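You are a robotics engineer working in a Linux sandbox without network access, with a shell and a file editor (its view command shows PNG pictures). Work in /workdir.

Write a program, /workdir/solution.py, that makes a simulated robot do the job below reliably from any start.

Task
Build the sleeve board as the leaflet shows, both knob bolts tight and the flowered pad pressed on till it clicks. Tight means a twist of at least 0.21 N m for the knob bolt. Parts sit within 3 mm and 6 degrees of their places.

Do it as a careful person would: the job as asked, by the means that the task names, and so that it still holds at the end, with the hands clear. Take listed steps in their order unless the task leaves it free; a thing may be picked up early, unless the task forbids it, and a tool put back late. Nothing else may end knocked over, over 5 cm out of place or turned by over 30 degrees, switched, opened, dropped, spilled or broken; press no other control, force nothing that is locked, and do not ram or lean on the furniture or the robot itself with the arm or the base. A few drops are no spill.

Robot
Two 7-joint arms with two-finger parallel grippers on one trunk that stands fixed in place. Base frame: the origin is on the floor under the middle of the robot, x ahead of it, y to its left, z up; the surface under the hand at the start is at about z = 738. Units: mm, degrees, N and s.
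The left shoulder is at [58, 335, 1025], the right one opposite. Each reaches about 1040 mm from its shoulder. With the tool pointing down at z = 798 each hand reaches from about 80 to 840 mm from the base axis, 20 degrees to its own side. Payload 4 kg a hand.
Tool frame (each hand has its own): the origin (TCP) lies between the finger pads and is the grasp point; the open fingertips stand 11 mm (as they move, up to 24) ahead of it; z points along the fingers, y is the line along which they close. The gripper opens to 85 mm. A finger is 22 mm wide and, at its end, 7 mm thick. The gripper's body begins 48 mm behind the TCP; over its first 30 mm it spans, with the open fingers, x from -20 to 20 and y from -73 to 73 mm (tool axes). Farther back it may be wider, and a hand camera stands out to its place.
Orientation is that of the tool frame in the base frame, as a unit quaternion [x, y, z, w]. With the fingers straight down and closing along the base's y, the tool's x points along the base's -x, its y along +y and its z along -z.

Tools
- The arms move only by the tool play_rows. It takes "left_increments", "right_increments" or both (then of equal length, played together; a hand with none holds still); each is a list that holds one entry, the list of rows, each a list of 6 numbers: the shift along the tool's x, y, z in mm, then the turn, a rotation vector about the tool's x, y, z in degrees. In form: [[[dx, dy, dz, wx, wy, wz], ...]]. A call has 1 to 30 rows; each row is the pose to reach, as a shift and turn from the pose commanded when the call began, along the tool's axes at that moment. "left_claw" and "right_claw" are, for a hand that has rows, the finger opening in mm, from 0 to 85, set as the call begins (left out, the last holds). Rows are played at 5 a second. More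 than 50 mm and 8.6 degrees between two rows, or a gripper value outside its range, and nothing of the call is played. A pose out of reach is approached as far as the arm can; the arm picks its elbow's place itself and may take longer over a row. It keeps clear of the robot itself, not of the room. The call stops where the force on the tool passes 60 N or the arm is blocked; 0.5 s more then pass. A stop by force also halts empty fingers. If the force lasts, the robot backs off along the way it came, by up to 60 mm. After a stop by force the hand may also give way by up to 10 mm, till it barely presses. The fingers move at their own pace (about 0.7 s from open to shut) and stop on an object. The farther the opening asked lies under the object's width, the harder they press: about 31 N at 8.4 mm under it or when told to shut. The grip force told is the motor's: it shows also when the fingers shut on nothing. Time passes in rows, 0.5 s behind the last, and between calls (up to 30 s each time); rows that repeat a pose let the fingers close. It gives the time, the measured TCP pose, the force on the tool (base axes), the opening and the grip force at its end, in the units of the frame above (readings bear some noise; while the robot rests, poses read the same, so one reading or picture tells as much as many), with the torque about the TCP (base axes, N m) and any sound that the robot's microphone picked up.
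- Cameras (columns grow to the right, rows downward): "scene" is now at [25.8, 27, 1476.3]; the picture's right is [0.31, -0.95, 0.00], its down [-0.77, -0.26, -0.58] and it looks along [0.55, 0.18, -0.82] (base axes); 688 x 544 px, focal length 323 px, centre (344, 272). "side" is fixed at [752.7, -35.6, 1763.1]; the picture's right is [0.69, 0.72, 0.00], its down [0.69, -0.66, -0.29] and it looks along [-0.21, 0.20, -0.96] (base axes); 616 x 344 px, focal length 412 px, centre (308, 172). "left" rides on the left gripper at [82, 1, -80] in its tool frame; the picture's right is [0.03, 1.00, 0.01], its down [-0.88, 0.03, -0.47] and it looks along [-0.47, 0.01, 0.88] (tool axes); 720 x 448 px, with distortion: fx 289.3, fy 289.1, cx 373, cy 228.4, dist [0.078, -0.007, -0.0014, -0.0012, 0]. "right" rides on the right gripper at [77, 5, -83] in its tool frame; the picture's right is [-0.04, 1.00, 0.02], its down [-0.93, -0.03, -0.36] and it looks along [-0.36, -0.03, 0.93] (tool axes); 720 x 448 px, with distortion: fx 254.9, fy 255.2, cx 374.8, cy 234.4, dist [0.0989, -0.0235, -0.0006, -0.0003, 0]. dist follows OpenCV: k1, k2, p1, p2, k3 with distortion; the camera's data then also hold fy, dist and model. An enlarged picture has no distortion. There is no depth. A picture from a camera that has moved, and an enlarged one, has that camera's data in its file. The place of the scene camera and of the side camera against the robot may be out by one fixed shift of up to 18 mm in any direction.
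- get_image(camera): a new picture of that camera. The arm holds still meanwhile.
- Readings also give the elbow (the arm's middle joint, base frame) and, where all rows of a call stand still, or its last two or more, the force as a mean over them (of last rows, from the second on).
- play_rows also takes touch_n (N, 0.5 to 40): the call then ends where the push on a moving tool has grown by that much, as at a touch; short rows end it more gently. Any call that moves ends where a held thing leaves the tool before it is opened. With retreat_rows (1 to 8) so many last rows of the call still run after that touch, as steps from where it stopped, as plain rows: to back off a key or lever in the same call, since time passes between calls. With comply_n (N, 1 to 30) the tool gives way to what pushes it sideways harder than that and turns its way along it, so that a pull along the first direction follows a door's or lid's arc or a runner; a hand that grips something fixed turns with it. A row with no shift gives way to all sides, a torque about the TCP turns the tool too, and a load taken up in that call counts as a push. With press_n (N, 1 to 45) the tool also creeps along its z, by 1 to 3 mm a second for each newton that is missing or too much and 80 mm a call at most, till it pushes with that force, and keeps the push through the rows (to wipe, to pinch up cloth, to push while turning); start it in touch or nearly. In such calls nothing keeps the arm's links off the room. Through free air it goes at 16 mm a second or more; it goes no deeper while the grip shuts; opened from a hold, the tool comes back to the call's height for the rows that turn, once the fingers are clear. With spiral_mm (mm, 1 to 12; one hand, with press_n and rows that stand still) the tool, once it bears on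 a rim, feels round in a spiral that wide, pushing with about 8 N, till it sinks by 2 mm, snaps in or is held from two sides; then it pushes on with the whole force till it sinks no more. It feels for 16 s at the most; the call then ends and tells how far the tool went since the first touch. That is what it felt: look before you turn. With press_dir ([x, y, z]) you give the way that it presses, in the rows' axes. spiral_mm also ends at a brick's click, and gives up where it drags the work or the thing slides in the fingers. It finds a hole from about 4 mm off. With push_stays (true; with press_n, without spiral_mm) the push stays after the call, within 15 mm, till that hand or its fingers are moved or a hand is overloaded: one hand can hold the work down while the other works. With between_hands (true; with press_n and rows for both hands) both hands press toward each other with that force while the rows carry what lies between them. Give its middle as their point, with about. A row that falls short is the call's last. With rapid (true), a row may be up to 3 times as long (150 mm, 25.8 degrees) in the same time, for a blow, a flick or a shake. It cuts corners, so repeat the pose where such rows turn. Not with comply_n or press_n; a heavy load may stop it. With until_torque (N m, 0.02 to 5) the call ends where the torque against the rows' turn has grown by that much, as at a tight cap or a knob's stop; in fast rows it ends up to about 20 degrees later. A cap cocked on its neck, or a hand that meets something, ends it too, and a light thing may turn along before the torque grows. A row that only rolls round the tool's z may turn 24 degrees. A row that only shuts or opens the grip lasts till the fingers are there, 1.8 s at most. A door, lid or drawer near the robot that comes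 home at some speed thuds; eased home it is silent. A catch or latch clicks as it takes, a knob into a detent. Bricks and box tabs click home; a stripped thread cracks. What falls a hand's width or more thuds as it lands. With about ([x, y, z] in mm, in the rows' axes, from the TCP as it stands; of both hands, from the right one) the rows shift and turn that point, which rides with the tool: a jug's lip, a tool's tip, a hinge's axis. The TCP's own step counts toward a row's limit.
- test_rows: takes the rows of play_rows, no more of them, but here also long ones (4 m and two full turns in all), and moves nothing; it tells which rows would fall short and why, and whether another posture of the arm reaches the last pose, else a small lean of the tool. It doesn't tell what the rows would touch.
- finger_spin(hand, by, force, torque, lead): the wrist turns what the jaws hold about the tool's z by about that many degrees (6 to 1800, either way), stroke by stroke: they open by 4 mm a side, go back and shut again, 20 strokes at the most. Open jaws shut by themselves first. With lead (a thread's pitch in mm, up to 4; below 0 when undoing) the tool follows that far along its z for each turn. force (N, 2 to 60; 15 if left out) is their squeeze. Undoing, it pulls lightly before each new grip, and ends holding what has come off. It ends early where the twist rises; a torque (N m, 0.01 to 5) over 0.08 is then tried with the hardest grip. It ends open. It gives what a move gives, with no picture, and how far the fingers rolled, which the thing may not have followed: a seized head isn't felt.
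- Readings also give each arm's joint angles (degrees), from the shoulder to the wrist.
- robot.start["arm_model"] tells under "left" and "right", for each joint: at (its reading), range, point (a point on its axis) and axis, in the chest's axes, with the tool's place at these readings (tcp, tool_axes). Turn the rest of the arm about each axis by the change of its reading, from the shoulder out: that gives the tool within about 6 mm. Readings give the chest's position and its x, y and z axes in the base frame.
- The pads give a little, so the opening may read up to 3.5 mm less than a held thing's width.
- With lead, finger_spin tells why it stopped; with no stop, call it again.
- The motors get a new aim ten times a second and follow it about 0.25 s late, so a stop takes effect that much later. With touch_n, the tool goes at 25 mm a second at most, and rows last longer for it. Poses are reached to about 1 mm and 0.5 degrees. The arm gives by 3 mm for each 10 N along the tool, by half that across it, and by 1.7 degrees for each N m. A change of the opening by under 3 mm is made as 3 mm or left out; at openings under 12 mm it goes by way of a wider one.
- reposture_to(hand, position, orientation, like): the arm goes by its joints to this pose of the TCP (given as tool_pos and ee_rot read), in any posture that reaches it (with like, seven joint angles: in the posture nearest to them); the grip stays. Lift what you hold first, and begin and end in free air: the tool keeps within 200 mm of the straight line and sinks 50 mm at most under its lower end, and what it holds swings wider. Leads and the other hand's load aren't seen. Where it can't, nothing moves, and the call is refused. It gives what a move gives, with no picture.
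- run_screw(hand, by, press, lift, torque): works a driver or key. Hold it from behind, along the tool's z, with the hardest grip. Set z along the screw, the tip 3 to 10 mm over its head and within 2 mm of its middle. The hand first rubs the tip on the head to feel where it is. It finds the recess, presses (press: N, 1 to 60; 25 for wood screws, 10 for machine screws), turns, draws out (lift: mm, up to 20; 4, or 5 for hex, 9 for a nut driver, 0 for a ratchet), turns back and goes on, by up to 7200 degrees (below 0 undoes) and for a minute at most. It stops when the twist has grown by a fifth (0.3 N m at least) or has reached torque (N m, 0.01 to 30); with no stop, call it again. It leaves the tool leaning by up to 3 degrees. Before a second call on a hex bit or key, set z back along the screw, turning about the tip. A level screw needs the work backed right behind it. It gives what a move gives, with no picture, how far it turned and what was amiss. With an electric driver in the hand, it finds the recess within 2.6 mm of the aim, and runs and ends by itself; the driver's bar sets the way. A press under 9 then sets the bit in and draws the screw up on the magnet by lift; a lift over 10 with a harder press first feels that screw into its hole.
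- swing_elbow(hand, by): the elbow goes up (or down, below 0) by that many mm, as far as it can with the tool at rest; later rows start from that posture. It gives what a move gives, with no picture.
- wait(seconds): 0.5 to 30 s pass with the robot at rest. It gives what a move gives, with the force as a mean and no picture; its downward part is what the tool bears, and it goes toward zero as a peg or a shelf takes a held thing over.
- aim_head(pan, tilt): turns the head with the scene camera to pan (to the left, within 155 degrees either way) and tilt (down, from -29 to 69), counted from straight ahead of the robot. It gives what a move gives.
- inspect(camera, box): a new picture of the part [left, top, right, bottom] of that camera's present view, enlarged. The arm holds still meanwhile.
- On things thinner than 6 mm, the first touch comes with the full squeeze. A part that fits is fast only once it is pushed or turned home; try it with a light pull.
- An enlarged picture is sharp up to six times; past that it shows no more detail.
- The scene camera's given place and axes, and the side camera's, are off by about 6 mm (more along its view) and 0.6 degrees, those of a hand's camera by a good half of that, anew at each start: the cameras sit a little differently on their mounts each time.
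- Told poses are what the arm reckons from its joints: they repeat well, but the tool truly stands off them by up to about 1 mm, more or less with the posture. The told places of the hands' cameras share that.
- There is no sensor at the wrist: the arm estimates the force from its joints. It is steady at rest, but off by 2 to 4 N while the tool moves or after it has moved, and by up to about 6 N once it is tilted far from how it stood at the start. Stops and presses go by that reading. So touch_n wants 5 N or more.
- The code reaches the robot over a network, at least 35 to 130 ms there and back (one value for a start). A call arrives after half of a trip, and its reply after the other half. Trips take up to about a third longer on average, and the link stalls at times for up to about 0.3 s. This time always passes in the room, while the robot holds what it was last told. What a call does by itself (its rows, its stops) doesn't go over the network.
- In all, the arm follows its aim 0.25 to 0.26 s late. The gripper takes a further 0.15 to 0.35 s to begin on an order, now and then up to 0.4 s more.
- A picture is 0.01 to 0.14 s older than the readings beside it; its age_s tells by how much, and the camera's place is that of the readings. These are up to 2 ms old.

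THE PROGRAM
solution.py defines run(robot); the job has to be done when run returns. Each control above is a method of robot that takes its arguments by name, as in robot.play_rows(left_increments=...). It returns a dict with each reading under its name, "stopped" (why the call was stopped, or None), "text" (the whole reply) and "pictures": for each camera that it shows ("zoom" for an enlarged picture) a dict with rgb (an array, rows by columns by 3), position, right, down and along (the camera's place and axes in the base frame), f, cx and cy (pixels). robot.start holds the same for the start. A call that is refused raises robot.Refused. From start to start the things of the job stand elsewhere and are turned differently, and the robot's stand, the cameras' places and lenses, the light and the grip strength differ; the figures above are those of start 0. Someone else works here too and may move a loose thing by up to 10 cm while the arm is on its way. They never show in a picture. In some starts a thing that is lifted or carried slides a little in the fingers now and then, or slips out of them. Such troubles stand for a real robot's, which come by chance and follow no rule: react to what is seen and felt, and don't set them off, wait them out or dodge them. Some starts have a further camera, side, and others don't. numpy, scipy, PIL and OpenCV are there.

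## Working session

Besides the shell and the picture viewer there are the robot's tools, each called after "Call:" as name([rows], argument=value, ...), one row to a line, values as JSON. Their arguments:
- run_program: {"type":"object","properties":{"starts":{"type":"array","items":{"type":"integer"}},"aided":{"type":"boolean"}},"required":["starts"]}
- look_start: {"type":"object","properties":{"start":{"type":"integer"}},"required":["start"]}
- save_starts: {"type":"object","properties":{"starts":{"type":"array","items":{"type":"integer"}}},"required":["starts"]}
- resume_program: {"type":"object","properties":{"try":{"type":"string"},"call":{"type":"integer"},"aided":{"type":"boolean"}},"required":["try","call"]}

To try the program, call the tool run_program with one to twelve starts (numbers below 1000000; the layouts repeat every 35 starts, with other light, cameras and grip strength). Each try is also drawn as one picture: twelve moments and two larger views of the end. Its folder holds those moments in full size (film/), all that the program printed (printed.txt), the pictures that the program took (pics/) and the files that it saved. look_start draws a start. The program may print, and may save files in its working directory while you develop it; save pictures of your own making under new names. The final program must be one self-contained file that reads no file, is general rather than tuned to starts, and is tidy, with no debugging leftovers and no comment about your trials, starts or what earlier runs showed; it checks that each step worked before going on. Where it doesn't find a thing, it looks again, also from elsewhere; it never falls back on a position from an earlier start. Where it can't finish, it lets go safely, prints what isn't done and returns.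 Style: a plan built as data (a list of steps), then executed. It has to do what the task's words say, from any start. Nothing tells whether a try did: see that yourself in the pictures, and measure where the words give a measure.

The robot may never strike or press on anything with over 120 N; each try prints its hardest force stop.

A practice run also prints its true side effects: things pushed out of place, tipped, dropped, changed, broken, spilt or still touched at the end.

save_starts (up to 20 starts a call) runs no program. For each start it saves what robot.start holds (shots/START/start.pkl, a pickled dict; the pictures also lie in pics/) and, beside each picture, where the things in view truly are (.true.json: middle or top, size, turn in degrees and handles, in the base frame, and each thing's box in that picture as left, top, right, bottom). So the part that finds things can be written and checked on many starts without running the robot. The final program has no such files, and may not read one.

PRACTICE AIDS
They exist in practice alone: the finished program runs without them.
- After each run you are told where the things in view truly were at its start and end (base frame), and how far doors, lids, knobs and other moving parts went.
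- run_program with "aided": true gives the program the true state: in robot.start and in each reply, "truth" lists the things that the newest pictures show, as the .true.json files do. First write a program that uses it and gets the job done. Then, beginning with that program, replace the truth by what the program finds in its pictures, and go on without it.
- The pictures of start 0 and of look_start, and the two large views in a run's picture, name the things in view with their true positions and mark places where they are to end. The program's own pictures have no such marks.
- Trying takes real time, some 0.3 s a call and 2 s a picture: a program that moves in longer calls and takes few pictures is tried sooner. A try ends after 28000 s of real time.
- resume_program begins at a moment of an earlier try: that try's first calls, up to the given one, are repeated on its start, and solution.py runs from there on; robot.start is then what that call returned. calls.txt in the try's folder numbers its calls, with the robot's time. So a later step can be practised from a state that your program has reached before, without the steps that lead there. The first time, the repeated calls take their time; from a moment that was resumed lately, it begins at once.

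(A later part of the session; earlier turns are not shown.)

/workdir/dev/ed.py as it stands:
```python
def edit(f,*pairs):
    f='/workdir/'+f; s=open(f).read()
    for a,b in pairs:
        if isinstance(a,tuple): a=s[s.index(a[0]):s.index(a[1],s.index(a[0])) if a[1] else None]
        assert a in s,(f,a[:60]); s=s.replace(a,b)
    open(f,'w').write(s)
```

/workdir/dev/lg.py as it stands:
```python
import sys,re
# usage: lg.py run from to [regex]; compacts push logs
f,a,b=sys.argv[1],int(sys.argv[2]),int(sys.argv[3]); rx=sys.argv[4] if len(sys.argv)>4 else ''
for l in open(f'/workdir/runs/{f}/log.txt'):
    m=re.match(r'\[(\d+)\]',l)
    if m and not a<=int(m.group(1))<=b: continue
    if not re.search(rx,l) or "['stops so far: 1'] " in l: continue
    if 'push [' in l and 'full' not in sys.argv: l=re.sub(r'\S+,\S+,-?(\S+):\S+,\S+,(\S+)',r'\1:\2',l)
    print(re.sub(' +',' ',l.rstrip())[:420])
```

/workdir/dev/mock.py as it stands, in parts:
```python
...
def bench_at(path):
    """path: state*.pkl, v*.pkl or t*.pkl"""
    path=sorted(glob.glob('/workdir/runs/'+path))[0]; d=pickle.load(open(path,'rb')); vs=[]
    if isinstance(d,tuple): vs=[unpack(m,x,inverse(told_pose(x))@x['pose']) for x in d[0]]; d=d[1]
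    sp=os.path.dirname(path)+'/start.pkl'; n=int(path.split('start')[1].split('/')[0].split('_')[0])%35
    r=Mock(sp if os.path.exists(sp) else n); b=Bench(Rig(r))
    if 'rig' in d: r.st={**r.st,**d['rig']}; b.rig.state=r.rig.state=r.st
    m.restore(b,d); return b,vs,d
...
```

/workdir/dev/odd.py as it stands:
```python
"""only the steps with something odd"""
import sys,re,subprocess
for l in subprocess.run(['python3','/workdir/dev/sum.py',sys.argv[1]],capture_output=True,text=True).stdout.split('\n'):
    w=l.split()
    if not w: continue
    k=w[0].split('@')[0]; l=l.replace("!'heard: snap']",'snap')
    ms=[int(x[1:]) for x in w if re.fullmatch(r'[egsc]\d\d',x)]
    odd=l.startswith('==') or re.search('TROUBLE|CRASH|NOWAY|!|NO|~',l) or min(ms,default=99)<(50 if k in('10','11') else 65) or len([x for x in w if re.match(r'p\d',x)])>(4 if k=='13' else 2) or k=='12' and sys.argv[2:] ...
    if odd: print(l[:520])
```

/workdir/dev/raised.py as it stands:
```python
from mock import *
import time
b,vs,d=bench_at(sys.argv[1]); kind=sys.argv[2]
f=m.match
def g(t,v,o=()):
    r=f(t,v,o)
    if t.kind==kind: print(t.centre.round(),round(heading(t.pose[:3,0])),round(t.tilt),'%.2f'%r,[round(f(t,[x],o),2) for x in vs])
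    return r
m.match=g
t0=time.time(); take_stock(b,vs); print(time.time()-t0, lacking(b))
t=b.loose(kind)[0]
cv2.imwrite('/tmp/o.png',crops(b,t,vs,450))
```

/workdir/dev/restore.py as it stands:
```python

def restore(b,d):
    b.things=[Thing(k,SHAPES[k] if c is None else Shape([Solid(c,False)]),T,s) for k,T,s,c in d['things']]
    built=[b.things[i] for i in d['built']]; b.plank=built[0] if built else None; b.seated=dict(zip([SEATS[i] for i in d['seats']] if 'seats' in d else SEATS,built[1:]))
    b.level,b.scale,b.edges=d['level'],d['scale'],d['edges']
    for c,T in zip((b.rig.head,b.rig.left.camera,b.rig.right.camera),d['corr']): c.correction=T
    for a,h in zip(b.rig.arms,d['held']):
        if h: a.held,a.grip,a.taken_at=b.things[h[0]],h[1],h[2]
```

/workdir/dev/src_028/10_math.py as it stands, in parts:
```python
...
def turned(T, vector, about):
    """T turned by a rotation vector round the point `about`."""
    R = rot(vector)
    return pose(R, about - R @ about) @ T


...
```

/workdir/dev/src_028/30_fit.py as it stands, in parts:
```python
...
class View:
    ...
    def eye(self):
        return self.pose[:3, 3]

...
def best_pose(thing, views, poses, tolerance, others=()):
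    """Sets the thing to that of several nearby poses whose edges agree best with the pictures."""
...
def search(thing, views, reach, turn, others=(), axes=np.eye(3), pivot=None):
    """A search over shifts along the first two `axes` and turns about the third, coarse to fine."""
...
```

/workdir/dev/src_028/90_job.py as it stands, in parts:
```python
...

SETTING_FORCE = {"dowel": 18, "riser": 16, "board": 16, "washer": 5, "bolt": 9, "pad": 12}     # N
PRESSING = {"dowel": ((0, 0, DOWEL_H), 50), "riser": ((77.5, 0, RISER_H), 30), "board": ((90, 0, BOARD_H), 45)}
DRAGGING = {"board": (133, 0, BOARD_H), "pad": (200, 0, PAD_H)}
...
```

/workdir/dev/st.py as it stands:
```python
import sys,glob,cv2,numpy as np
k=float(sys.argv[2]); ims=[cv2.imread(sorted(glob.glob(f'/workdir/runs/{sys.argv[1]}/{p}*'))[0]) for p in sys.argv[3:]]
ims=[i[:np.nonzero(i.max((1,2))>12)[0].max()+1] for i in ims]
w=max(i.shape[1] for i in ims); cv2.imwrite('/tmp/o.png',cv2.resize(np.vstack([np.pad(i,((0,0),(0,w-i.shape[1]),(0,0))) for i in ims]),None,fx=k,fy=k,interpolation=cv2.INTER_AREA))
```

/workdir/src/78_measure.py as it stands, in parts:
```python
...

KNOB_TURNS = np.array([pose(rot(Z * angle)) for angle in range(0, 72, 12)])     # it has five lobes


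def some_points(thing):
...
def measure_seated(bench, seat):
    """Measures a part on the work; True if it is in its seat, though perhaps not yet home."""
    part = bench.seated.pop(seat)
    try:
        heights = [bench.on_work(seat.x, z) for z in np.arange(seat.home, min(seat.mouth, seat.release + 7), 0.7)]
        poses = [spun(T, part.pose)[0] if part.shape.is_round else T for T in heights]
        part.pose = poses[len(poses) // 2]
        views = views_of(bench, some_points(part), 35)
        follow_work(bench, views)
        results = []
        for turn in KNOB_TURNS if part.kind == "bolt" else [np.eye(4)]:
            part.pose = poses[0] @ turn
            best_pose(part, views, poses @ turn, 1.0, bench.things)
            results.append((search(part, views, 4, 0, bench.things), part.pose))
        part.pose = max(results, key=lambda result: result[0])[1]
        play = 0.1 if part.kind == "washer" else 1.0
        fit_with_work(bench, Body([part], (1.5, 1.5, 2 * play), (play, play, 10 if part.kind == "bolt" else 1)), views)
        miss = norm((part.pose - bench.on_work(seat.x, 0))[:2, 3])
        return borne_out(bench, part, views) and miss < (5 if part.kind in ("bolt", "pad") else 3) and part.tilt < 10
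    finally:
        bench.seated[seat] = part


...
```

Call:
run_program(starts=[175,184,181,183,185,186])

```text
start 175: the program ran to its end; ended at 1401 s after 807 calls; force stops 0; side effects: none; picture: runs/030_start175/film.png
truly, at the start (base frame, mm): base plank middle [566.0, 159.0, 746.0], turned -67.0 degrees; riser block middle [447.0, 490.0, 767.0], turned -141.0 degrees; tapered board middle [600.0, 473.0, 749.0], turned 112.0 degrees; dowel middle [743.0, -50.0, 757.0], turned -92.0 degrees; dowel middle [364.0, 172.0, 757.0], turned -148.0 degrees; dowel middle [617.0, 87.0, 775.0], turned 103.0 degrees; dowel middle [595.0, -228.0, 757.0], turned -29.0 degrees; washer middle [634.0, -88.0, 781.0], turned 88.0 degrees; washer middle [653.0, -154.0, 781.0], turned -77.0 degrees; flowered pad middle [412.0, 210.0, 746.0], turned 108.0 degrees; knob bolt middle [432.0, 11.0, 747.0], turned -177.0 degrees; knob bolt middle [487.0, -98.0, 747.0], turned 92.0 degrees; hardware stand middle [643.0, -121.0, 761.0], turned -74.0 degrees; leaflet middle [876.0, 276.0, 877.0], turned -79.0 degrees
truly, at the end (base frame, mm): base plank middle [562.0, 162.0, 746.0], turned -67.0 degrees; riser block middle [530.0, 237.0, 785.0], turned -66.0 degrees; tapered board middle [563.0, 161.0, 826.0], turned -66.0 degrees; dowel middle [515.0, 270.0, 808.0], turned -84.0 degrees; dowel middle [552.0, 184.0, 761.0], turned -147.0 degrees; dowel middle [515.0, 271.0, 761.0], turned 104.0 degrees; dowel middle [553.0, 184.0, 808.0], turned 94.0 degrees; washer middle [502.0, 298.0, 832.0], turned 89.0 degrees; washer middle [526.0, 243.0, 832.0], turned -75.0 degrees; flowered pad middle [587.0, 107.0, 839.0], turned -66.0 degrees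; knob bolt middle [527.0, 244.0, 797.0], turned -123.0 degrees; knob bolt middle [503.0, 298.0, 797.0], turned -97.0 degrees
The sleeve board is built.

start 184: the program ran to its end; ended at 1432 s after 815 calls; force stops 0; side effects: none; picture: runs/030_start184/film.png
truly, at the start (base frame, mm): base plank middle [513.0, 69.0, 745.0], turned -105.0 degrees; riser block middle [453.0, 337.0, 766.0], turned 175.0 degrees; tapered board middle [660.0, 182.0, 748.0], turned -88.0 degrees; dowel middle [590.0, -339.0, 756.0], turned -135.0 degrees; dowel middle [539.0, -15.0, 774.0], turned -31.0 degrees; dowel middle [397.0, 90.0, 774.0], turned 25.0 degrees; dowel middle [385.0, -98.0, 756.0], turned 97.0 degrees; washer middle [480.0, -186.0, 779.0], turned 100.0 degrees; washer middle [470.0, -253.0, 779.0], turned 64.0 degrees; flowered pad middle [402.0, 146.0, 745.0], turned -85.0 degrees; knob bolt middle [608.0, -179.0, 746.0], turned 53.0 degrees; knob bolt middle [405.0, -376.0, 746.0], turned 29.0 degrees; hardware stand middle [475.0, -219.0, 760.0], turned -99.0 degrees; leaflet middle [864.0, 116.0, 862.0], turned -105.0 degrees
truly, at the end (base frame, mm): base plank middle [513.0, 69.0, 745.0], turned -105.0 degrees; riser block middle [534.0, 147.0, 783.0], turned -105.0 degrees; tapered board middle [513.0, 70.0, 825.0], turned -105.0 degrees; dowel middle [544.0, 183.0, 760.0], turned -31.0 degrees; dowel middle [519.0, 93.0, 760.0], turned 29.0 degrees; dowel middle [543.0, 183.0, 806.0], turned 116.0 degrees; washer middle [551.0, 211.0, 830.0], turned 100.0 degrees; washer middle [536.0, 154.0, 830.0], turned 100.0 degrees; flowered pad middle [497.0, 13.0, 837.0], turned -105.0 degrees; knob bolt middle [536.0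, 154.0, 795.0], turned -83.0 degrees; knob bolt middle [551.0, 211.0, 795.0], turned 106.0 degrees
The sleeve board is built.

start 181: the program ran to its end; ended at 1618 s after 936 calls; force stops 0; side effects: none; picture: runs/030_start181/film.png
truly, at the start (base frame, mm): base plank middle [561.0, 132.0, 749.0], turned -82.0 degrees; riser block middle [690.0, 502.0, 768.0], turned 33.0 degrees; tapered board middle [693.0, 197.0, 752.0], turned -84.0 degrees; dowel middle [656.0, -33.0, 759.0], turned -151.0 degrees; dowel middle [791.0, 47.0, 759.0], turned 139.0 degrees; dowel middle [578.0, 80.0, 776.0], turned 8.0 degrees; dowel middle [750.0, -244.0, 759.0], turned -95.0 degrees; washer middle [658.0, -108.0, 781.0], turned -99.0 degrees; washer middle [669.0, -172.0, 781.0], turned -100.0 degrees; flowered pad middle [403.0, 399.0, 749.0], turned 91.0 degrees; knob bolt middle [472.0, -115.0, 750.0], turned -116.0 degrees; knob bolt middle [651.0, 60.0, 750.0], turned -167.0 degrees; hardware stand middle [664.0, -140.0, 763.0], turned -80.0 degrees
truly, at the end (base frame, mm): base plank middle [561.0, 133.0, 749.0], turned -82.0 degrees; riser block middle [550.0, 209.0, 785.0], turned -82.0 degrees; tapered board middle [561.0, 133.0, 824.0], turned -82.0 degrees; dowel middle [558.0, 156.0, 806.0], turned 142.0 degrees; dowel middle [545.0, 243.0, 763.0], turned 8.0 degrees; dowel middle [546.0, 243.0, 806.0], turned -95.0 degrees; washer middle [542.0, 271.0, 829.0], turned -106.0 degrees; washer middle [550.0, 215.0, 829.0], turned -15.0 degrees; flowered pad middle [569.0, 77.0, 836.0], turned -82.0 degrees; knob bolt middle [541.0, 271.0, 796.0], turned 33.0 degrees; knob bolt middle [549.0, 216.0, 796.0], turned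 -159.0 degrees
press the second dowel into the plank: the dowel slipped out of the fingers
set the board on the dowels: the board is not in its place
The sleeve board is built.

start 183: the program ran to its end; ended at 1368 s after 812 calls; force stops 0; side effects: none; picture: runs/030_start183/film.png
truly, at the start (base frame, mm): base plank middle [552.0, -22.0, 752.0], turned -104.0 degrees; riser block middle [667.0, 341.0, 772.0], turned -72.0 degrees; tapered board middle [678.0, -45.0, 755.0], turned -117.0 degrees; dowel middle [696.0, -198.0, 763.0], turned 142.0 degrees; dowel middle [544.0, -474.0, 763.0], turned -169.0 degrees; dowel middle [370.0, -275.0, 763.0], turned 92.0 degrees; dowel middle [471.0, -22.0, 763.0], turned 3.0 degrees; washer middle [464.0, -299.0, 785.0], turned -111.0 degrees; washer middle [448.0, -365.0, 785.0], turned 49.0 degrees; flowered pad middle [435.0, 129.0, 752.0], turned -89.0 degrees; knob bolt middle [593.0, -431.0, 753.0], turned 110.0 degrees; knob bolt middle [387.0, -91.0, 753.0], turned 154.0 degrees; hardware stand middle [456.0, -332.0, 767.0], turned -103.0 degrees
truly, at the end (base frame, mm): base plank middle [553.0, -20.0, 752.0], turned -104.0 degrees; riser block middle [572.0, 57.0, 790.0], turned -104.0 degrees; tapered board middle [554.0, -20.0, 830.0], turned -104.0 degrees; dowel middle [559.0, 4.0, 767.0], turned 157.0 degrees; dowel middle [581.0, 92.0, 767.0], turned 3.0 degrees; washer middle [588.0, 120.0, 835.0], turned -112.0 degrees; washer middle [573.0, 63.0, 835.0], turned 54.0 degrees; flowered pad middle [540.0, -76.0, 843.0], turned -104.0 degrees; knob bolt middle [588.0, 120.0, 801.0], turned 103.0 degrees; knob bolt middle [574.0, 64.0, 801.0], turned 136.0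 degrees; hardware stand middle [456.0, -332.0, 767.0], turned -103.0 degrees
The sleeve board is built.

start 185: the program ran to its end; ended at 1469 s after 845 calls; force stops 0; side effects: none; picture: runs/030_start185/film.png
truly, at the start (base frame, mm): base plank middle [578.0, 43.0, 758.0], turned -103.0 degrees; riser block middle [699.0, 454.0, 778.0], turned 123.0 degrees; tapered board middle [467.0, 260.0, 761.0], turned 88.0 degrees; dowel middle [531.0, 15.0, 785.0], turned 81.0 degrees; dowel middle [389.0, -264.0, 768.0], turned -74.0 degrees; dowel middle [342.0, -199.0, 768.0], turned 85.0 degrees; dowel middle [623.0, -202.0, 768.0], turned 64.0 degrees; washer middle [497.0, -182.0, 790.0], turned 64.0 degrees; washer middle [485.0, -247.0, 790.0], turned 80.0 degrees; flowered pad middle [706.0, -5.0, 758.0], turned 59.0 degrees; knob bolt middle [614.0, -377.0, 759.0], turned -176.0 degrees; knob bolt middle [457.0, -66.0, 759.0], turned -60.0 degrees; hardware stand middle [491.0, -214.0, 772.0], turned -101.0 degrees
truly, at the end (base frame, mm): base plank middle [578.0, 45.0, 758.0], turned -103.0 degrees; riser block middle [594.0, 120.0, 794.0], turned -103.0 degrees; tapered board middle [576.0, 45.0, 834.0], turned -103.0 degrees; dowel middle [602.0, 154.0, 772.0], turned 82.0 degrees; dowel middle [602.0, 154.0, 816.0], turned -95.0 degrees; dowel middle [582.0, 67.0, 772.0], turned 85.0 degrees; dowel middle [582.0, 68.0, 816.0], turned 78.0 degrees; washer middle [608.0, 181.0, 839.0], turned 51.0 degrees; washer middle [596.0, 126.0, 839.0], turned 96.0 degrees; flowered pad middle [563.0, -10.0, 846.0], turned -104.0 degrees; knob bolt middle [596.0, 127.0, 805.0], turned -153.0 degrees; knob bolt middle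 [608.0, 181.0, 805.0], turned -30.0 degrees
The sleeve board is built.

start 186: the program ran to its end; ended at 1686 s after 1023 calls; force stops 0; side effects: none; picture: runs/030_start186/film.png
truly, at the start (base frame, mm): base plank middle [581.0, 62.0, 754.0], turned -101.0 degrees; riser block middle [704.0, 415.0, 774.0], turned -108.0 degrees; tapered board middle [682.0, -54.0, 757.0], turned -97.0 degrees; dowel middle [483.0, -147.0, 765.0], turned 69.0 degrees; dowel middle [539.0, -401.0, 765.0], turned -165.0 degrees; dowel middle [644.0, -355.0, 765.0], turned -41.0 degrees; dowel middle [505.0, -99.0, 782.0], turned -87.0 degrees; washer middle [543.0, -270.0, 787.0], turned 84.0 degrees; washer middle [535.0, -336.0, 787.0], turned -111.0 degrees; flowered pad middle [483.0, 172.0, 754.0], turned 84.0 degrees; knob bolt middle [408.0, -228.0, 755.0], turned -85.0 degrees; knob bolt middle [419.0, -325.0, 755.0], turned 40.0 degrees; hardware stand middle [539.0, -303.0, 769.0], turned -97.0 degrees
truly, at the end (base frame, mm): base plank middle [577.0, 65.0, 754.0], turned -100.0 degrees; riser block middle [591.0, 143.0, 791.0], turned -100.0 degrees; tapered board middle [578.0, 65.0, 832.0], turned -100.0 degrees; dowel middle [581.0, 88.0, 769.0], turned 71.0 degrees; dowel middle [581.0, 88.0, 814.0], turned -10.0 degrees; dowel middle [596.0, 178.0, 769.0], turned -86.0 degrees; washer middle [602.0, 207.0, 837.0], turned 75.0 degrees; washer middle [592.0, 150.0, 837.0], turned -67.0 degrees; flowered pad middle [568.0, 8.0, 844.0], turned -100.0 degrees; knob bolt middle [592.0, 150.0, 803.0], turned 70.0 degrees; knob bolt middle [601.0, 206.0, 803.0], turned 93.0 degrees
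set the board on the dowels: the board is not in its place
set the board on the dowels: the board is not in its place
press the pad on till it clicks: no hand reaches the pad to press on it
The sleeve board is built.
```

```bash
cd /workdir && dev/py dev/odd.py 030 | cut -c1-260 | head -120
```

```text
== 030_start175
== 030_start181
3@131 e99 e95 dowR0.2/15 !'stopped in row 13 (right hand): the held thing left the  [147]TROUBLE the dowel slipped out of the fingers | press_in bring travel play 59.5 0.0 stock['dowel'] 4 e96 s86 0.5,-0.3
7@414 e98 e98 boaL0.4/0 g99 g99 p13/15:15N s28 NO0.0,7.2 s28 NO0.0,2.1 [461]TROUBLE the board is not in its place | press_in bring confirm_seated 71.5 85.0 stock['bolt'] 3 e74
11@676 e58 ~bolL1.4/17 e77 bolL0.1/40 g83 g82 p5/5:-2N p74/73:-2N s82 1.1,5.8
== 030_start183
6@325 e96 dowR0.1/0 g66 g69 p9/11:20N s75 0.5,7.7 !"stopped in row 5 (right hand): the force on the tool cha !"stopped in row 2 (right hand): the force on the tool cha !"stopped in row 2 (right hand): the force on the tool cha p24/28:45N =-2.2
== 030_start184
10@480 e70 ~bolR0.0/10 e63 bolR0.1/40 g74 (d3) g78 p5/5:1N p77/77:3N s90 0.9,6.0
11@561 e87 ~bolR0.8/8 e76 bolR0.1/50 g82 g86 p4/4:-1N p78/77:1N s93 1.5,6.0
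== 030_start185
6@331 e99 dowR0.1/0 g91 g91 p12/11:13N s74 0.2,4.7 !"stopped in row 5 (right hand): the force on the tool cha !"stopped in row 2 (right hand): the force on the tool cha !"stopped in row 2 (right hand): the force on the tool cha p21/25:32N =-2.4
11@578 e58 ~bolR0.3/0 e47 bolR0.1/50 g84 (d2) g70 p5/4:1N p74/74:5N s91 0.9,6.1
== 030_start186
6@348 e75 dowR0.2/15 g86 g77 p12/12:10N s67 0.4,9.4 !"stopped in row 5 (left hand): the force on the tool chan p17/23:32N =-0.8
7@412 e93 e93 boaR0.5/15 g99 (d2) g97 p12/16:15N s21 NO0.0,7.8 s19 NO0.0,7.9 [457]TROUBLE the board is not in its place | press_in bring confirm_seated 85.0 73.2 stock[] 0
7@483 e97 e97 boaL0.0/6 g97 g97 p14/16:16N s22 NO0.0,1.9 s23 NO0.0,-0.4 [529]TROUBLE the board is not in its place | press_in bring confirm_seated 73.2 85.0 stock[] 0
13@899 [899]TROUBLE no hand reaches the pad to press on it | snap_on bring fetch draw_clear drag point_at 49.6 57.6 stock[] 0
```

```bash
cd /workdir && dev/py dev/lg.py 030_start186 425 560 | cut -c1-330 | head -60; ls runs/030_start186 | grep -E "f04[45]|f052"
```

```text
[428] measure_grip board[581.5 62.5 867.8] y-100.5 t0.1 m0.99 1.00 0.98 0.98
[428] grip change [ 1.83 0.56 -0.99] [ 0.18 0.21 -0.09] plank [0.55 0.26 0. ] open 58.9
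[432] measure_grip board[580.9 61.6 853.1] y-101.0 t0.2 m0.97 1.00 0.97 0.95
[432] grip change [-0.02 -0.41 0.29] [-0.06 -0.02 0.08] plank [-0.56 0.1 0. ] open 58.9
[449] push [16.01 16. ] [ 2.3 -2.5 -1.9] 1.8:-2 2.5:-2 4.5:-0 5.9:-1 6.4:-2 8.2:-3 11.7:2 11.8:4 12.2:7 12.3:10 12.4:12 12.5:15 12.4:6
[454] measure_seated board[580.5 61.4 839.6] y-101.1 t0.3 m0.21 0.15 0.08 0.48
[454] seated False [0. 0. 7.82]
[457] measure_seated board[580.5 61. 839.9] y-101.3 t0.2 m0.19 0.15 0.08 0.41
[457] seated False [0. 0. 7.87]
[457] TROUBLE the board is not in its place | press_in bring confirm_seated 85.0 73.2
[457] RECOVER
[483] rod 0.88 washer[ 543.7 -270.4 788.8] y-0.0 t0.9
[483] rod 0.74 washer[ 536.9 -336.8 788.3] y-0.1 t3.9
[483] rod 0.74 bolt[ 407.9 -228.9 756. ] y165.1 t82.9
[483] rod 0.71 bolt[ 417.6 -325.2 756.2] y-99.4 t82.4
[483] stock board[582. 61.8 832.8] y-101.0 t5.4 stand[ 539.7 -303.8 765.5] y-97.2 t0.3 pad[862. -27.3 754.3] y100.1 t0.0 washer[ 543.7 -270.4 787.2] y-0.0 t0.0 washer[ 536.9 -336.8 787.1] y0.0 t0.0 bolt[ 407.9 -228.9 754.8] y165.1 t82.2 bolt[ 417.6 -325.2 754.9] y-99.4 t82.2 | lacking [] 0
[483] STEP 7 set the board on the dowels cpu 90
[487] locate board[582.2 61.8 832.1] y-100.9 t5.5 m0.97 0.99 0.96 0.95
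[487] locate board[582.2 61.8 832.1] y-100.9 t5.5 m0.97 0.99 0.96 0.95
[494] picked board left cost 0.0 lean 6 open 59.2 of 58.4 F 39.8
[499] measure_grip board[581.4 62.5 868. ] y-101.5 t0.5 m0.97 0.97 0.98 0.96
[499] grip change [-0.15 -0.53 0.05] [ 0.48 -0.17 0.04] plank [-0.47 0.09 0. ] open 59.2
[503] measure_grip board[580.3 62.5 853.6] y-101.6 t0.4 m0.97 1.00 1.00 0.93
[503] grip change [ 0.14 -0.36 -0.08] [-0.16 0.08 0.07] plank [-0.1 0.28 0. ] open 59.2
[521] push [15.85 16. ] [ 0.7 -0.4 -1.4] 1.6:-2 3.0:-2 4.7:-0 5.8:0 7.0:0 8.3:0 12.5:0 12.6:5 12.7:7 12.7:10 12.9:14 13.8:16 13.9:4
[526] measure_seated board[582. 61.7 834.1] y-101.2 t0.8 m0.22 0.16 0.40 0.16
[526] seated False [0. 0. 1.86]
[529] measure_seated board[582.4 61.6 832.4] y-101.1 t0.8 m0.23 0.18 0.37 0.17
[529] seated False [ 0. 0. -0.42]
[529] TROUBLE the board is not in its place | press_in bring confirm_seated 73.2 85.0
[529] RECOVER
[553] rod 0.88 washer[ 543.9 -270.5 788.8] y0.0 t2.1
[553] rod 0.75 washer[ 536.9 -336.6 788.5] y-0.0 t6.0
[553] rod 0.74 bolt[ 408. -229.2 754.9] y165.0 t81.3
[553] rod 0.72 bolt[ 417.3 -325.2 756.7] y-98.8 t83.2
[553] stock board[581.9 62.2 832.8] y-101.2 t5.4 stand[ 539.6 -303.8 765.5] y-97.2 t0.3 pad[855.2 25.6 754.3] y-85.4 t0.0 washer[ 543.9 -270.5 787.2] y0.0 t0.0 washer[ 536.9 -336.6 787.1] y-0.0 t0.0 bolt[ 408. -229.2 754.8] y165.0 t82.2 bolt[ 417.3 -325.2 754.9] y-98.8 t82.2 | lacking [] 0
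[553] STEP 7 set the board on the dowels cpu 113
[557] locate board[582.2 62.1 832.5] y-101.1 t5.5 m0.97 0.99 0.94 0.96
[557] locate board[582.2 62.1 832.5] y-101.1 t5.5 m0.97 0.99 0.94 0.96
f0454_board.jpg
f0457_board.jpg
f0526_board.jpg
f0529_board.jpg
```

```bash
cd /workdir && dev/py dev/lg.py 030_start186 560 640 | cut -c1-300 | head -30; dev/py dev/lg.py 030_start181 425 560 'push|board|seated|pressed' | cut -c1-300; for r in runs/0{25,26,28,30}_*; do awk '/STEP 7/,/STEP 8/' $r/log.txt | grep -E "measure_seated" | head -1 | cut -c1-120; done; dev/py dev/st.py 030_start186 0.6 f0454
```

```text
[564] picked board left cost 0.0 lean 6 open 59.2 of 58.4 F 39.3
[569] measure_grip board[581.3 62.6 866.5] y-101.1 t0.4 m0.91 0.99 1.00 0.78
[569] grip change [-0.07 -1.03 0.59] [ 0.48 -0. 0.02] plank [-0.9 0.4 0. ] open 59.2
[573] measure_grip board[580.3 63. 853.4] y-101.6 t0.3 m0.97 1.00 1.00 0.93
[573] grip change [ 0.01 0.45 -0.46] [-0.1 0.02 0.07] plank [0.06 0.03 0. ] open 59.2
[589] push [17.22 16. ] [ 0.2 0.5 -0.8] 1.5:-1 3.1:-1 5.0:-1 5.6:-1 6.8:-0 7.9:0 13.0:-0 13.5:4 13.5:8 13.5:10 13.6:14 14.5:16 18.5:1
[594] measure_seated board[581.3 63.7 831.9] y-101.3 t0.1 m0.93 0.98 0.91 0.90
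[594] seated True [ 0. 0. -0.04]
[618] push [ 9.29 45. 3.29] [1.1 0.6 2.3] 1.0:2 2.9:2 3.0:3 3.0:5 3.0:9 3.0:12 3.0:14 3.1:18 3.1:20 3.1:23 3.1:28 3.1:31 3.1:33 3.1:36 3.1:40 3.1:44 3.1:47 3.2:49 3.1:17
[619] pressed 0.1
[619] STEP 8 lay the first washer on its hole cpu 116
[624] locate washer[ 544.1 -269.5 787.3] y0.9 t0.0 m0.77 0.65 0.86 0.69
[630] picked washer left cost 1.5 lean 15 open 22.8 of 23.1 F 39.3
[635] measure_grip washer[609.8 204.8 863.9] y1.1 t0.6 m0.93 0.96 0.89
[635] grip change [ 0.4 0.09 -0.53] [-0.18 0.64 -0.24] plank [ 0.1 -0.08 0. ] open 22.8
[638] measure_grip washer[609.8 204.6 849.2] y1.2 t0.3 m0.94 0.97 0.89
[638] grip change [-0.05 -0.05 -0.1 ] [ 0.17 -0.07 -0.01] plank [ 0.05 -0.06 0. ] open 22.8
[428] measure_grip board[561. 134.9 859.3] y-81.9 t0.2 m0.99 0.99 0.98 0.98
[432] measure_grip board[562. 132.2 844.9] y-81.5 t0.2 m0.99 0.99 0.97 0.99
[453] push [14.66 16. ] [ 1.7 -0.1 -1.8] 1.4:-3 3.2:-3 4.3:-4 6.0:-4 7.4:-3 8.6:-2 11.6:-1 11.7:5 11.7:8 11.7:11 12.0:14 12.9:15 13.1:4
[458] measure_seated board[559.9 133. 832. ] y-82.5 t1.3 m0.28 0.22 0.43 0.23
[458] seated False [0. 0. 7.16]
[461] measure_seated board[561.1 134. 824.1] y-80.6 t0.8 m0.28 0.17 0.52 0.23
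[461] seated False [-0. 0. 2.1]
[461] TROUBLE the board is not in its place | press_in bring confirm_seated 71.5 85.0
[486] stock board[561.1 133.2 824.7] y-81.4 t5.4 stand[ 664.6 -139.7 759.7] y-80.4 t0.2 pad[403.7 399.6 748.8] y90.6 t0.1 washer[ 659.5 -107. 780.7] y-0.0 t0.0 washer[ 671.1 -171.9 780.6] y-0.0 t0.0 bolt[ 471.9 -115. 749.6] y141.5 t82.2 | lacking ['bolt'] 3
[492] STEP 7 set the board on the dowels cpu 116
[496] locate board[561.6 133.2 824.3] y-81.4 t5.4 m0.98 0.99 0.97 0.97
[496] locate board[561.6 133.2 824.3] y-81.4 t5.4 m0.98 0.99 0.97 0.97
[503] picked board left cost 0.0 lean 5 open 57.2 of 56.5 F 32.4
[508] measure_grip board[562.3 133.6 860.5] y-81.6 t0.4 m0.99 0.99 1.00 0.99
[512] measure_grip board[560.8 133.6 843.4] y-81.6 t0.1 m1.00 0.99 0.99 1.00
[525] push [15.85 16. ] [-1.6 1.2 -1.8] 1.7:-2 3.1:-2 5.0:-2 6.3:-2 7.9:-1 9.6:-1 13.0:-2 16.1:-2 16.1:-2
[530] measure_seated board[561. 133.4 823.7] y-81.7 t0.2 m0.96 0.97 0.96 0.94
[530] seated True [-0. 0. -0.11]
[543] push [ 8.42 45. 2.42] [ 1.3 0.5 -1.7] 1.2:-2 2.6:-1 2.7:2 2.7:5 2.7:8 2.7:12 2.7:15 2.7:18 2.7:6
[544] pressed -0.3
[413]   measure_seated board[563.2 159.6 826.2] y-67.2 t0.2  m0.97 0.98 0.94 0.97
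[409]   measure_seated board[538.  206.8 827.4] y-94.0 t0.3  m0.94 0.98 0.97 0.89
[398]   measure_seated board[656.3 231.2 821.1] y-90.5 t0.2  m0.97 0.99 0.92 0.98
[418]   measure_seated board[514.1  70.2 824.5] y-104.8 t0.2  m0.96 0.99 0.91 0.96
[478]   measure_seated board[642.7  17.4 839.4] y-85.9 t0.2  m0.94 0.98 0.87 0.95
[424]   measure_seated board[542.4 139.1 829.2] y-100.8 t0.1  m0.94 0.97 0.88 0.95
[416]   measure_seated board[448.8 154.3 822.6] y89.0 t0.1  m0.97 0.99 0.96 0.95
[453]   measure_seated board[476.   14.7 815.9] y-100.3 t0.1  m0.96 0.98 0.95 0.95
[506]   measure_seated board[749.7 179.7 818.3] y-95.3 t0.3  m0.95 0.98 0.93 0.92
[433]   measure_seated board[658.4  71.8 834.4] y-99.5 t0.3  m0.97 0.99 0.95 0.96
[437]   measure_seated board[500.8  99.9 822.9] y-104.5 t0.1  m0.93 0.99 0.87 0.92
[429]   measure_seated board[619.5 148.  821. ] y-83.4 t0.1  m0.91 0.97 0.91 0.86
[404]   measure_seated board[456.4 130.3 823.8] y-83.9 t0.0  m0.94 0.98 0.92 0.92
[444]   measure_seated board[476.9  15.2 814.7] y-100.1 t0.2  m0.96 0.97 0.97 0.94
[498]   measure_seated board[652.6 140.1 827.3] y-87.0 t0.1  m0.92 0.97 0.88 0.91
[429]   measure_seated board[566.1 159.5 826.1] y-66.8 t0.3  m0.96 0.99 0.95 0.95
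[458]   measure_seated board[559.9 133.  832. ] y-82.5 t1.3  m0.28 0.22 0.43 0.23
[435]   measure_seated board[554.8 -22.5 830.2] y-103.6 t0.3  m0.96 0.97 0.97 0.95
[395]   measure_seated board[512.4  69.4 824.1] y-105.4 t0.3  m0.95 0.98 0.89 0.97
[440]   measure_seated board[577.6  43.8 833.5] y-103.1 t0.1  m0.97 0.98 0.95 0.98
[454]   measure_seated board[580.5  61.4 839.6] y-101.1 t0.3  m0.21 0.15 0.08 0.48
```

View /tmp/o.png

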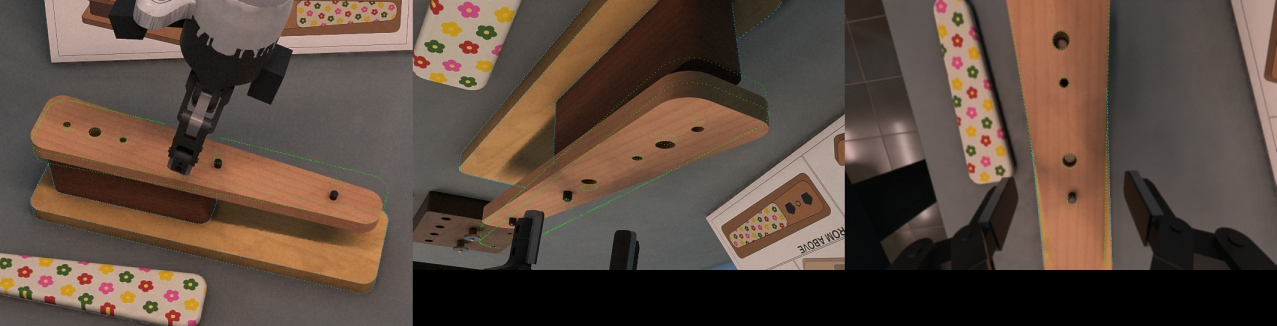

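```bash
cd /workdir && cat > /tmp/q.py <<'E'
import glob,re
for r in sorted(glob.glob('runs/02[568]_*')+glob.glob('runs/03*')):
    step=None; out={}
    for l in open(r+'/log.txt'):
        m=re.search(r'STEP (\d+)',l)
        if m: step=int(m.group(1))
        if ' push [' in l and step in (2,3,4,5,6,7,13):
            F0=[float(x) for x in re.findall(r'\[([^\]]*)\]',l)[2].split()][2]
            pts=re.findall(r'(-?[\d.]+):(-?\d+),(-?\d+),(-?\d+)',l)
            z=[-float(p[0]) for p in pts]; f=[float(p[3])-F0 for p in pts]
            brk=[f[i] for i in range(len(z)-1) if max(z[i+1:])>z[i]+1.5]
            out.setdefault(step,[]).append('%d'%max(brk+[0]))
        m=re.search(r'pressed (\S+)',l)
        if m: out.setdefault(step,[]).append('='+m.group(1))
    print(r[5:],' | '.join(' '.join(v) for v in out.values()))
E
python3 /tmp/q.py; dev/py dev/lg.py 030_start185 345 425 'push|dowel|seated|pressed' | cut -c1-400
```

```text
025_start105 8 14 =-0.6 | 10 27 =-0.7 | 3 0 =-0.1 | 1 0 =-0.8 | 2 8 =-0.9 | 12 0 =-0.4 | 7 1 =-0.1 0 =0.0 0 =-0.1
025_start106 1 16 =-0.9 | 7 20 =-1.0 | 1 1 =-0.5 | 16 28 =-1.3 | 2 0 =-1.2 | 0 0 =-0.6 | 4 0 =-0.5 1 =-0.3 1 =-0.5
025_start107 0 0 =-1.1 | 1 0 =-0.9 | 1 0 =-1.0 | 0 0 =-1.3 | 1 0 =-1.4 | 0 0 =-0.8 | 5 5 0 =-0.9 0 =-0.7 0 =-0.7
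025_start114 17 26 =-0.8 | 1 0 =-0.9 | 7 0 =-0.7 | 1 0 =-1.5 | 9 26 =-1.4 | 2 0 =-0.6 | 4 0 =-0.6 0 =-0.3 0 =-0.3
026_start108 7 13 =-1.3 | 14 23 =-1.3 | 3 0 =-0.9 | 0 1 =-1.6 | 1 2 =-1.6 | 0 0 =-0.9 | 2 0 =-0.8 0 =-0.6 1 =-0.8
026_start109 1 0 =-0.3 | 2 0 =-0.3 | 1 0 =-0.1 | 12 21 =-1.2 | 12 16 =-0.9 | 0 0 =-0.3
026_start112 1 1 =-0.6 | 7 19 =-1.1 | 1 1 =-0.6 | 5 19 =-1.2 | 16 26 =-1.3 | 1 0 =-0.3 | 0 0 =-0.2 0 =-0.2 1 =-0.1
026_start119 16 22 =-1.7 | 0 0 =-1.5 | 4 0 =-1.1 | 17 24 =-2.0 | 13 17 =-2.1 | 0 0 =-1.2
026_start122 0 0 =-0.9 | 17 22 =-1.0 | 2 30 =0.8 | 17 23 =-1.6
026_start125 0 0 =-0.9 | 15 18 =-1.2 | 0 0 =-0.8 | 0 0 =-1.2 | 16 18 =-1.7 | 1 0 =-0.6 | 0 0 =-0.8 0 =-0.6 0 =-0.8
028_start110 10 24 =-0.6 | 1 0 =-0.3 | 3 0 =-0.2 | 17 25 =-1.1 | 0 0 =-1.0 | 0 0 =-0.2 | 4 0 =-0.1 0 =0.1 0 =0.3
028_start131 2 0 =-0.6 | 15 22 =-0.5 | 6 0 =-0.4 | 16 25 =-1.4 | 0 0 =-1.0 | 1 0 =-0.4 | 2 0 =-0.3 0 =-0.2 0 =-0.1
028_start134 0 0 =-1.0 | 0 0 =-1.0 | 1 0 =-0.7 | 16 19 =-1.6 | 6 14 =-1.8 | 2 0 =-0.7 | 0 0 =-0.4 0 =-0.4 0 =-0.4
028_start136 0 0 =-1.3 | 3 1 =-1.3 | 1 0 =-1.0 | 13 21 =-1.8 | 1 15 =-1.9 | 2 0 =-0.9 | 4 1 =-0.5 1 =-0.4 0 =-0.6
028_start154 9 16 =-0.4 | 12 20 =-0.5 | 11 0 =-0.1 | 9 26 =-1.0 | 9 25 =-1.2 | 0 0 =-0.1 | 4 0 =0.0 0 =0.1 1 =0.3
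028_start157 5 13 =-0.5 | 0 0 =-0.6 | 1 0 =-0.2 | 15 16 =-1.1 | 9 11 =-1.1 | 1 0 =-0.1 | 2 0 =-0.2 0 =0.0 0 =-0.1
030_start175 12 13 =-0.7 | 15 15 =-0.7 | 3 0 =-0.3 | 0 19 =-1.1 | 1 30 =-1.2 | 2 0 =-0.3 | 7 0 =-0.3 0 =-0.1 0 =-0.3
030_start181 14 13 =-0.6 | 1 0 =-0.5 | 0 0 =0.0 | 7 25 =-1.3 | 2 0 =-1.1 | 0 0 0 =-0.3 | 5 0 =-0.2 0 =-0.1 0 =-0.2
030_start183 9 23 =-1.3 | 9 12 =-1.9 | 0 0 =-1.0 | 17 26 =-1.8 | 13 23 =-2.2 | 1 0 =-1.9 | 4 1 =-1.0 0 =-0.8 0 =-1.0
030_start184 5 21 =-0.6 | 2 0 =-0.5 | 0 0 =-0.3 | 0 0 =-1.1 | 14 18 =-0.7 | 0 0 =-0.0 | 0 0 =-0.1 0 =-0.1 0 =0.1
030_start185 8 11 =-0.4 | 14 20 =-0.8 | 1 0 =-0.1 | 15 19 =-0.9 | 11 13 =-2.4 | 1 0 =-0.2 | 7 1 =-1.4 0 =-1.5 0 =-1.4
030_start186 12 18 =-0.4 | 14 19 =-0.2 | 0 0 =0.3 | 11 19 =-0.6 | 7 5 =-0.8 | 1 1 16 0 =0.1 | 6 0 =-0.0 0 =0.1 0 =-0.0
[347] measure_grip dowel[584. 66.1 865.4] y22.4 t1.2 m0.91 0.96 0.87
[350] measure_grip dowel[582.8 65.6 848.6] y22.5 t0.3 m0.91 0.94 0.89
[365] push [10.82 18. ] [ 3.3 0.8 -0.4] 1.4:-1 3.5:-1 4.0:0 4.0:3 5.7:3 6.8:4 7.5:6 9.5:8 9.6:11 11.8:13 11.9:5
[370] measure_seated dowel[582.8 65.5 821.4] y23.1 t1.3 m0.74 0.91 0.68 0.71
[370] seated True [-0.16 0.12 4.74]
[398] push [24.75 50. 18.75] [ 0.3 1.8 -1.1] 1.8:-1 3.3:-1 4.1:-1 5.3:1 5.4:2 5.4:5 5.5:7 6.3:11 8.0:12 11.0:12 14.3:11 15.8:12 18.1:12 20.9:13 20.9:16 21.0:19 21.0:23 21.1:25 21.2:30 21.2:32 21.0:12
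[399] pressed -2.4
[399] STEP 7 set the board on the dowels cpu 68
```

```bash
cd /workdir && dev/py dev/st.py 030_start185 0.55 f0370; cat dev/seated.py
```

```text
from mock import *
import re,time
for r in sorted(glob.glob('/workdir/runs/'+sys.argv[1]+'*')):
    o=[]
    for l in open(r+'/log.txt'):
        x=re.match(r'\[(\d+)\]\s+measure_seated (\w+)\[(.*?)\] y\S+ t(\S+)\s+m(\S+)',l)
        if x and (float(x[5])<float(sys.argv[2])):
            b,vs,d=bench_at(r[14:]+'/v%04d.pkl'%int(x[1])); c=np.array(x[3].split(),float)
            t=min(b.loose(x[2]),key=lambda t:norm(t.centre-c)); seat=min([s for s in SEATS if s.kind==t.kind and s not in b.seated],key=lambda s:norm(b.on_work(s.x,s.home+20)[:3,3]-c))
            b.seated[seat]=t; m.views_of=lambda *a:vs
            ok=measure_seated(b,seat)
            o.append('%s%s%s>%.2f%s'%(t.kind[:3],x[1],x[5][1:],match(t,vs,b.things),'' if ok else 'NO'))
    if o: print(r[-3:],*o)
```

View /tmp/o.png

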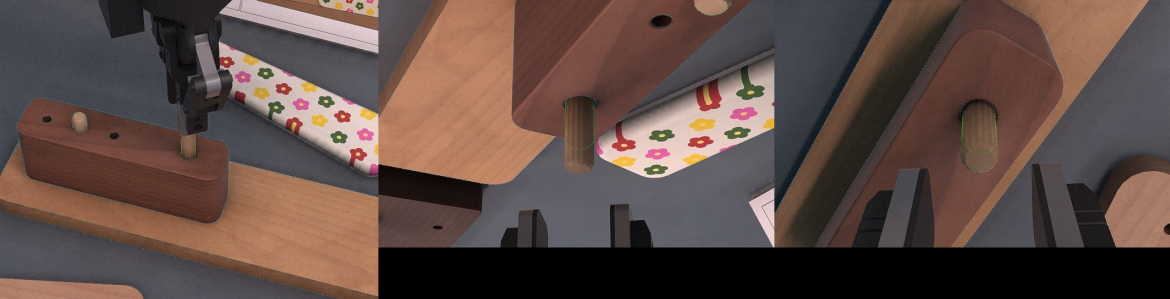

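```bash
cd /workdir && grep -n "RISER\b\|riser" src/20_shapes.py | head; cat > /tmp/e.py <<'E'
from ed import edit
edit('src/78_measure.py',
('''# it has five lobes
''','''# it has five lobes
DROOPS = [turned(np.eye(4), Y * angle, X * 140) for angle in (0, 1.5, 3, 4.5, 6)]     # of a board that is not home
'''),
('''        for turn in KNOB_TURNS if part.kind == "bolt" else [np.eye(4)]:
            part.pose = poses[0] @ turn
            best_pose(part, views, poses @ turn, 1.0, bench.things)
''','''        turns = {"bolt": KNOB_TURNS, "board": DROOPS}.get(part.kind, [np.eye(4)])
        for band, turn in itertools.product(np.array_split(poses, len(poses) // 12 + 1), turns):
            part.pose = band[0] @ turn
            best_pose(part, views, band @ turn, 1.0, bench.things)
'''))
edit('src/90_job.py',('"riser": 16, "board": 16,','"riser": 20, "board": 28,'),('RISER_H), 30)','RISER_H), 40)'))
E
dev/py /tmp/e.py
sed -i "s/o.append('%s%s%s>%.2f%s'%(t.kind\[:3\],x\[1\],x\[5\]\[1:\],match(t,vs,b.things),'' if ok else 'NO'))/q=match(t,vs,b.things)\n            if abs(q-float(x[5]))>0.05 or not ok or norm(t.centre-c)>2: o.append('%s%s%s>%.2f%s(%.1f)'%(t.kind[:3],x[1],x[5][1:],q,'' if ok else 'NO',t.centre[2]-c[2]))/" dev/seated.py
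(timeout 570 dev/py dev/seated.py 030 1.1 > /tmp/a.txt 2>&1 &  timeout 570 dev/py dev/seated.py '02[68]' 1.1 > /tmp/b.txt 2>&1; wait); cat /tmp/a.txt /tmp/b.txt
```

```text
103:    riser = outline(-22, 155.9, 43.7, 43.7, 11.2, 11.2)
115:        "riser": Shape([Solid(prism(riser, 0.4, RISER_H - 0.4))],
181 boa458.28>0.98(-7.8) boa461.28>0.98(0.1)
183 dow362.75>0.90(10.8) bol656.88>0.79(0.1)
185 dow370.74>0.98(10.6)
186 dow389.67>0.89(7.2) boa454.21>0.94(-7.1) boa457.19>0.94(-7.4) boa526.22>0.95(-1.7) boa529.23>0.95(-0.0)
109 bol571.46>0.96(-0.0) bol645.92>0.86(0.0) bol712.38>0.86(1.0)
119 was973.03>0.03NO(-0.0) was976.04>0.04NO(0.0) bol1242.09>0.09NO(3.2) bol1245.09>0.12NO(13.2)
134 bol719.54>0.94(0.6) bol735.43>0.98(-0.6)
136 bol545.39>1.00(-1.1) bol616.44>0.87(3.2) bol637.44>0.91(0.9) bol646.30>0.90(-0.6) bol657.63>0.88(0.3)
157 bol746.40>0.89(-1.0)
```

```bash
cd /workdir && grep -E "stock " runs/030_start186/log.txt | cut -c1-330; dev/py dev/raised.py '030_start186/stock0483*' pad; cat > /tmp/q.py <<'E'
from mock import *
b,vs,d=bench_at(sys.argv[1])
ims=[cv2.resize(v.rgb[...,::-1],(int(420*v.rgb.shape[1]/v.rgb.shape[0]),420),interpolation=cv2.INTER_AREA) for v in vs[:int(sys.argv[2])]]
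cv2.imwrite('/tmp/o.png',np.hstack(ims))
E
cp /tmp/q.py dev/views.py; dev/py dev/views.py '030_start186/stock0483*' 2
```

```text
[75] stock board[683.  -52.8 756.8] y-97.2 t0.0 riser[705.9 417.3 774.5] y-108.0 t0.0 stand[ 540.  -303.1  765.5] y-97.2 t0.3 pad[484.8 177.6 754.1] y84.3 t0.2 leaflet[938.   65.7 893.1] y7.1 t0.0 washer[ 544.1 -269.9  787.2] y0.0 t0.0 washer[ 537.5 -336.2  787.1] y0.0 t0.0 dowel[ 645.9 -355.2  764.8] y-0.0 t0.0 dowel[ 539.6 -40
[483] stock board[582.   61.8 832.8] y-101.0 t5.4 stand[ 539.7 -303.8  765.5] y-97.2 t0.3 pad[862.  -27.3 754.3] y100.1 t0.0 washer[ 543.7 -270.4  787.2] y-0.0 t0.0 washer[ 536.9 -336.8  787.1] y0.0 t0.0 bolt[ 407.9 -228.9  754.8] y165.1 t82.2 bolt[ 417.6 -325.2  754.9] y-99.4 t82.2 | lacking [] 0
[553] stock board[581.9  62.2 832.8] y-101.2 t5.4 stand[ 539.6 -303.8  765.5] y-97.2 t0.3 pad[855.2  25.6 754.3] y-85.4 t0.0 washer[ 543.9 -270.5  787.2] y0.0 t0.0 washer[ 536.9 -336.6  787.1] y-0.0 t0.0 bolt[ 408.  -229.2  754.8] y165.0 t82.2 bolt[ 417.3 -325.2  754.9] y-98.8 t82.2 | lacking [] 0
[923] stock stand[ 539.9 -302.4  765.5] y-97.2 t0.3 pad[484.6 177.2 754.2] y84.3 t0.2 | lacking [] 0
[484. 173. 754.] 84 0 0.54 [0.54, 0.47, 0.69]
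[487. 172. 754.] -101 0 0.44 [0.44, 0.33, 0.24]
[485. 194. 754.] 84 0 0.60 [0.6, 0.49, 0.57]
[485. 200. 754.] -90 0 0.41 [0.41, 0.36, 0.44]
[538. 114. 754.] 90 0 0.55 [0.55, 0.11, 0.36]
[538.  97. 754.] -84 0 0.19 [0.19, 0.21, 0.2]
[484. 171. 754.] 84 0 0.66 [0.44, 0.66, 0.53]
[484. 169. 754.] -90 0 0.51 [0.51, 0.51, 0.56]
[627. -77. 754.] 65 0 0.00 [0.02, 0.0, 0.02]
[639. -75. 754.] -111 0 0.00 [0.0, 0.0, 0.05]
[619. -93. 754.] 64 0 0.00 [0.0, 0.0, 0.02]
[632. -92. 754.] -115 0 0.00 [0.0, 0.0, 0.05]
[485. 178. 754.] 85 0 0.70 [0.29, 0.19, 0.7]
[484. 174. 754.] -90 0 0.60 [0.47, 0.54, 0.6]
[861. -27. 754.] 100 0 0.87 [0.93, 0.03, 0.87]
[851. -13. 754.] -85 0 0.72 [0.5, 0.36, 0.72]
19.397316932678223 []
```

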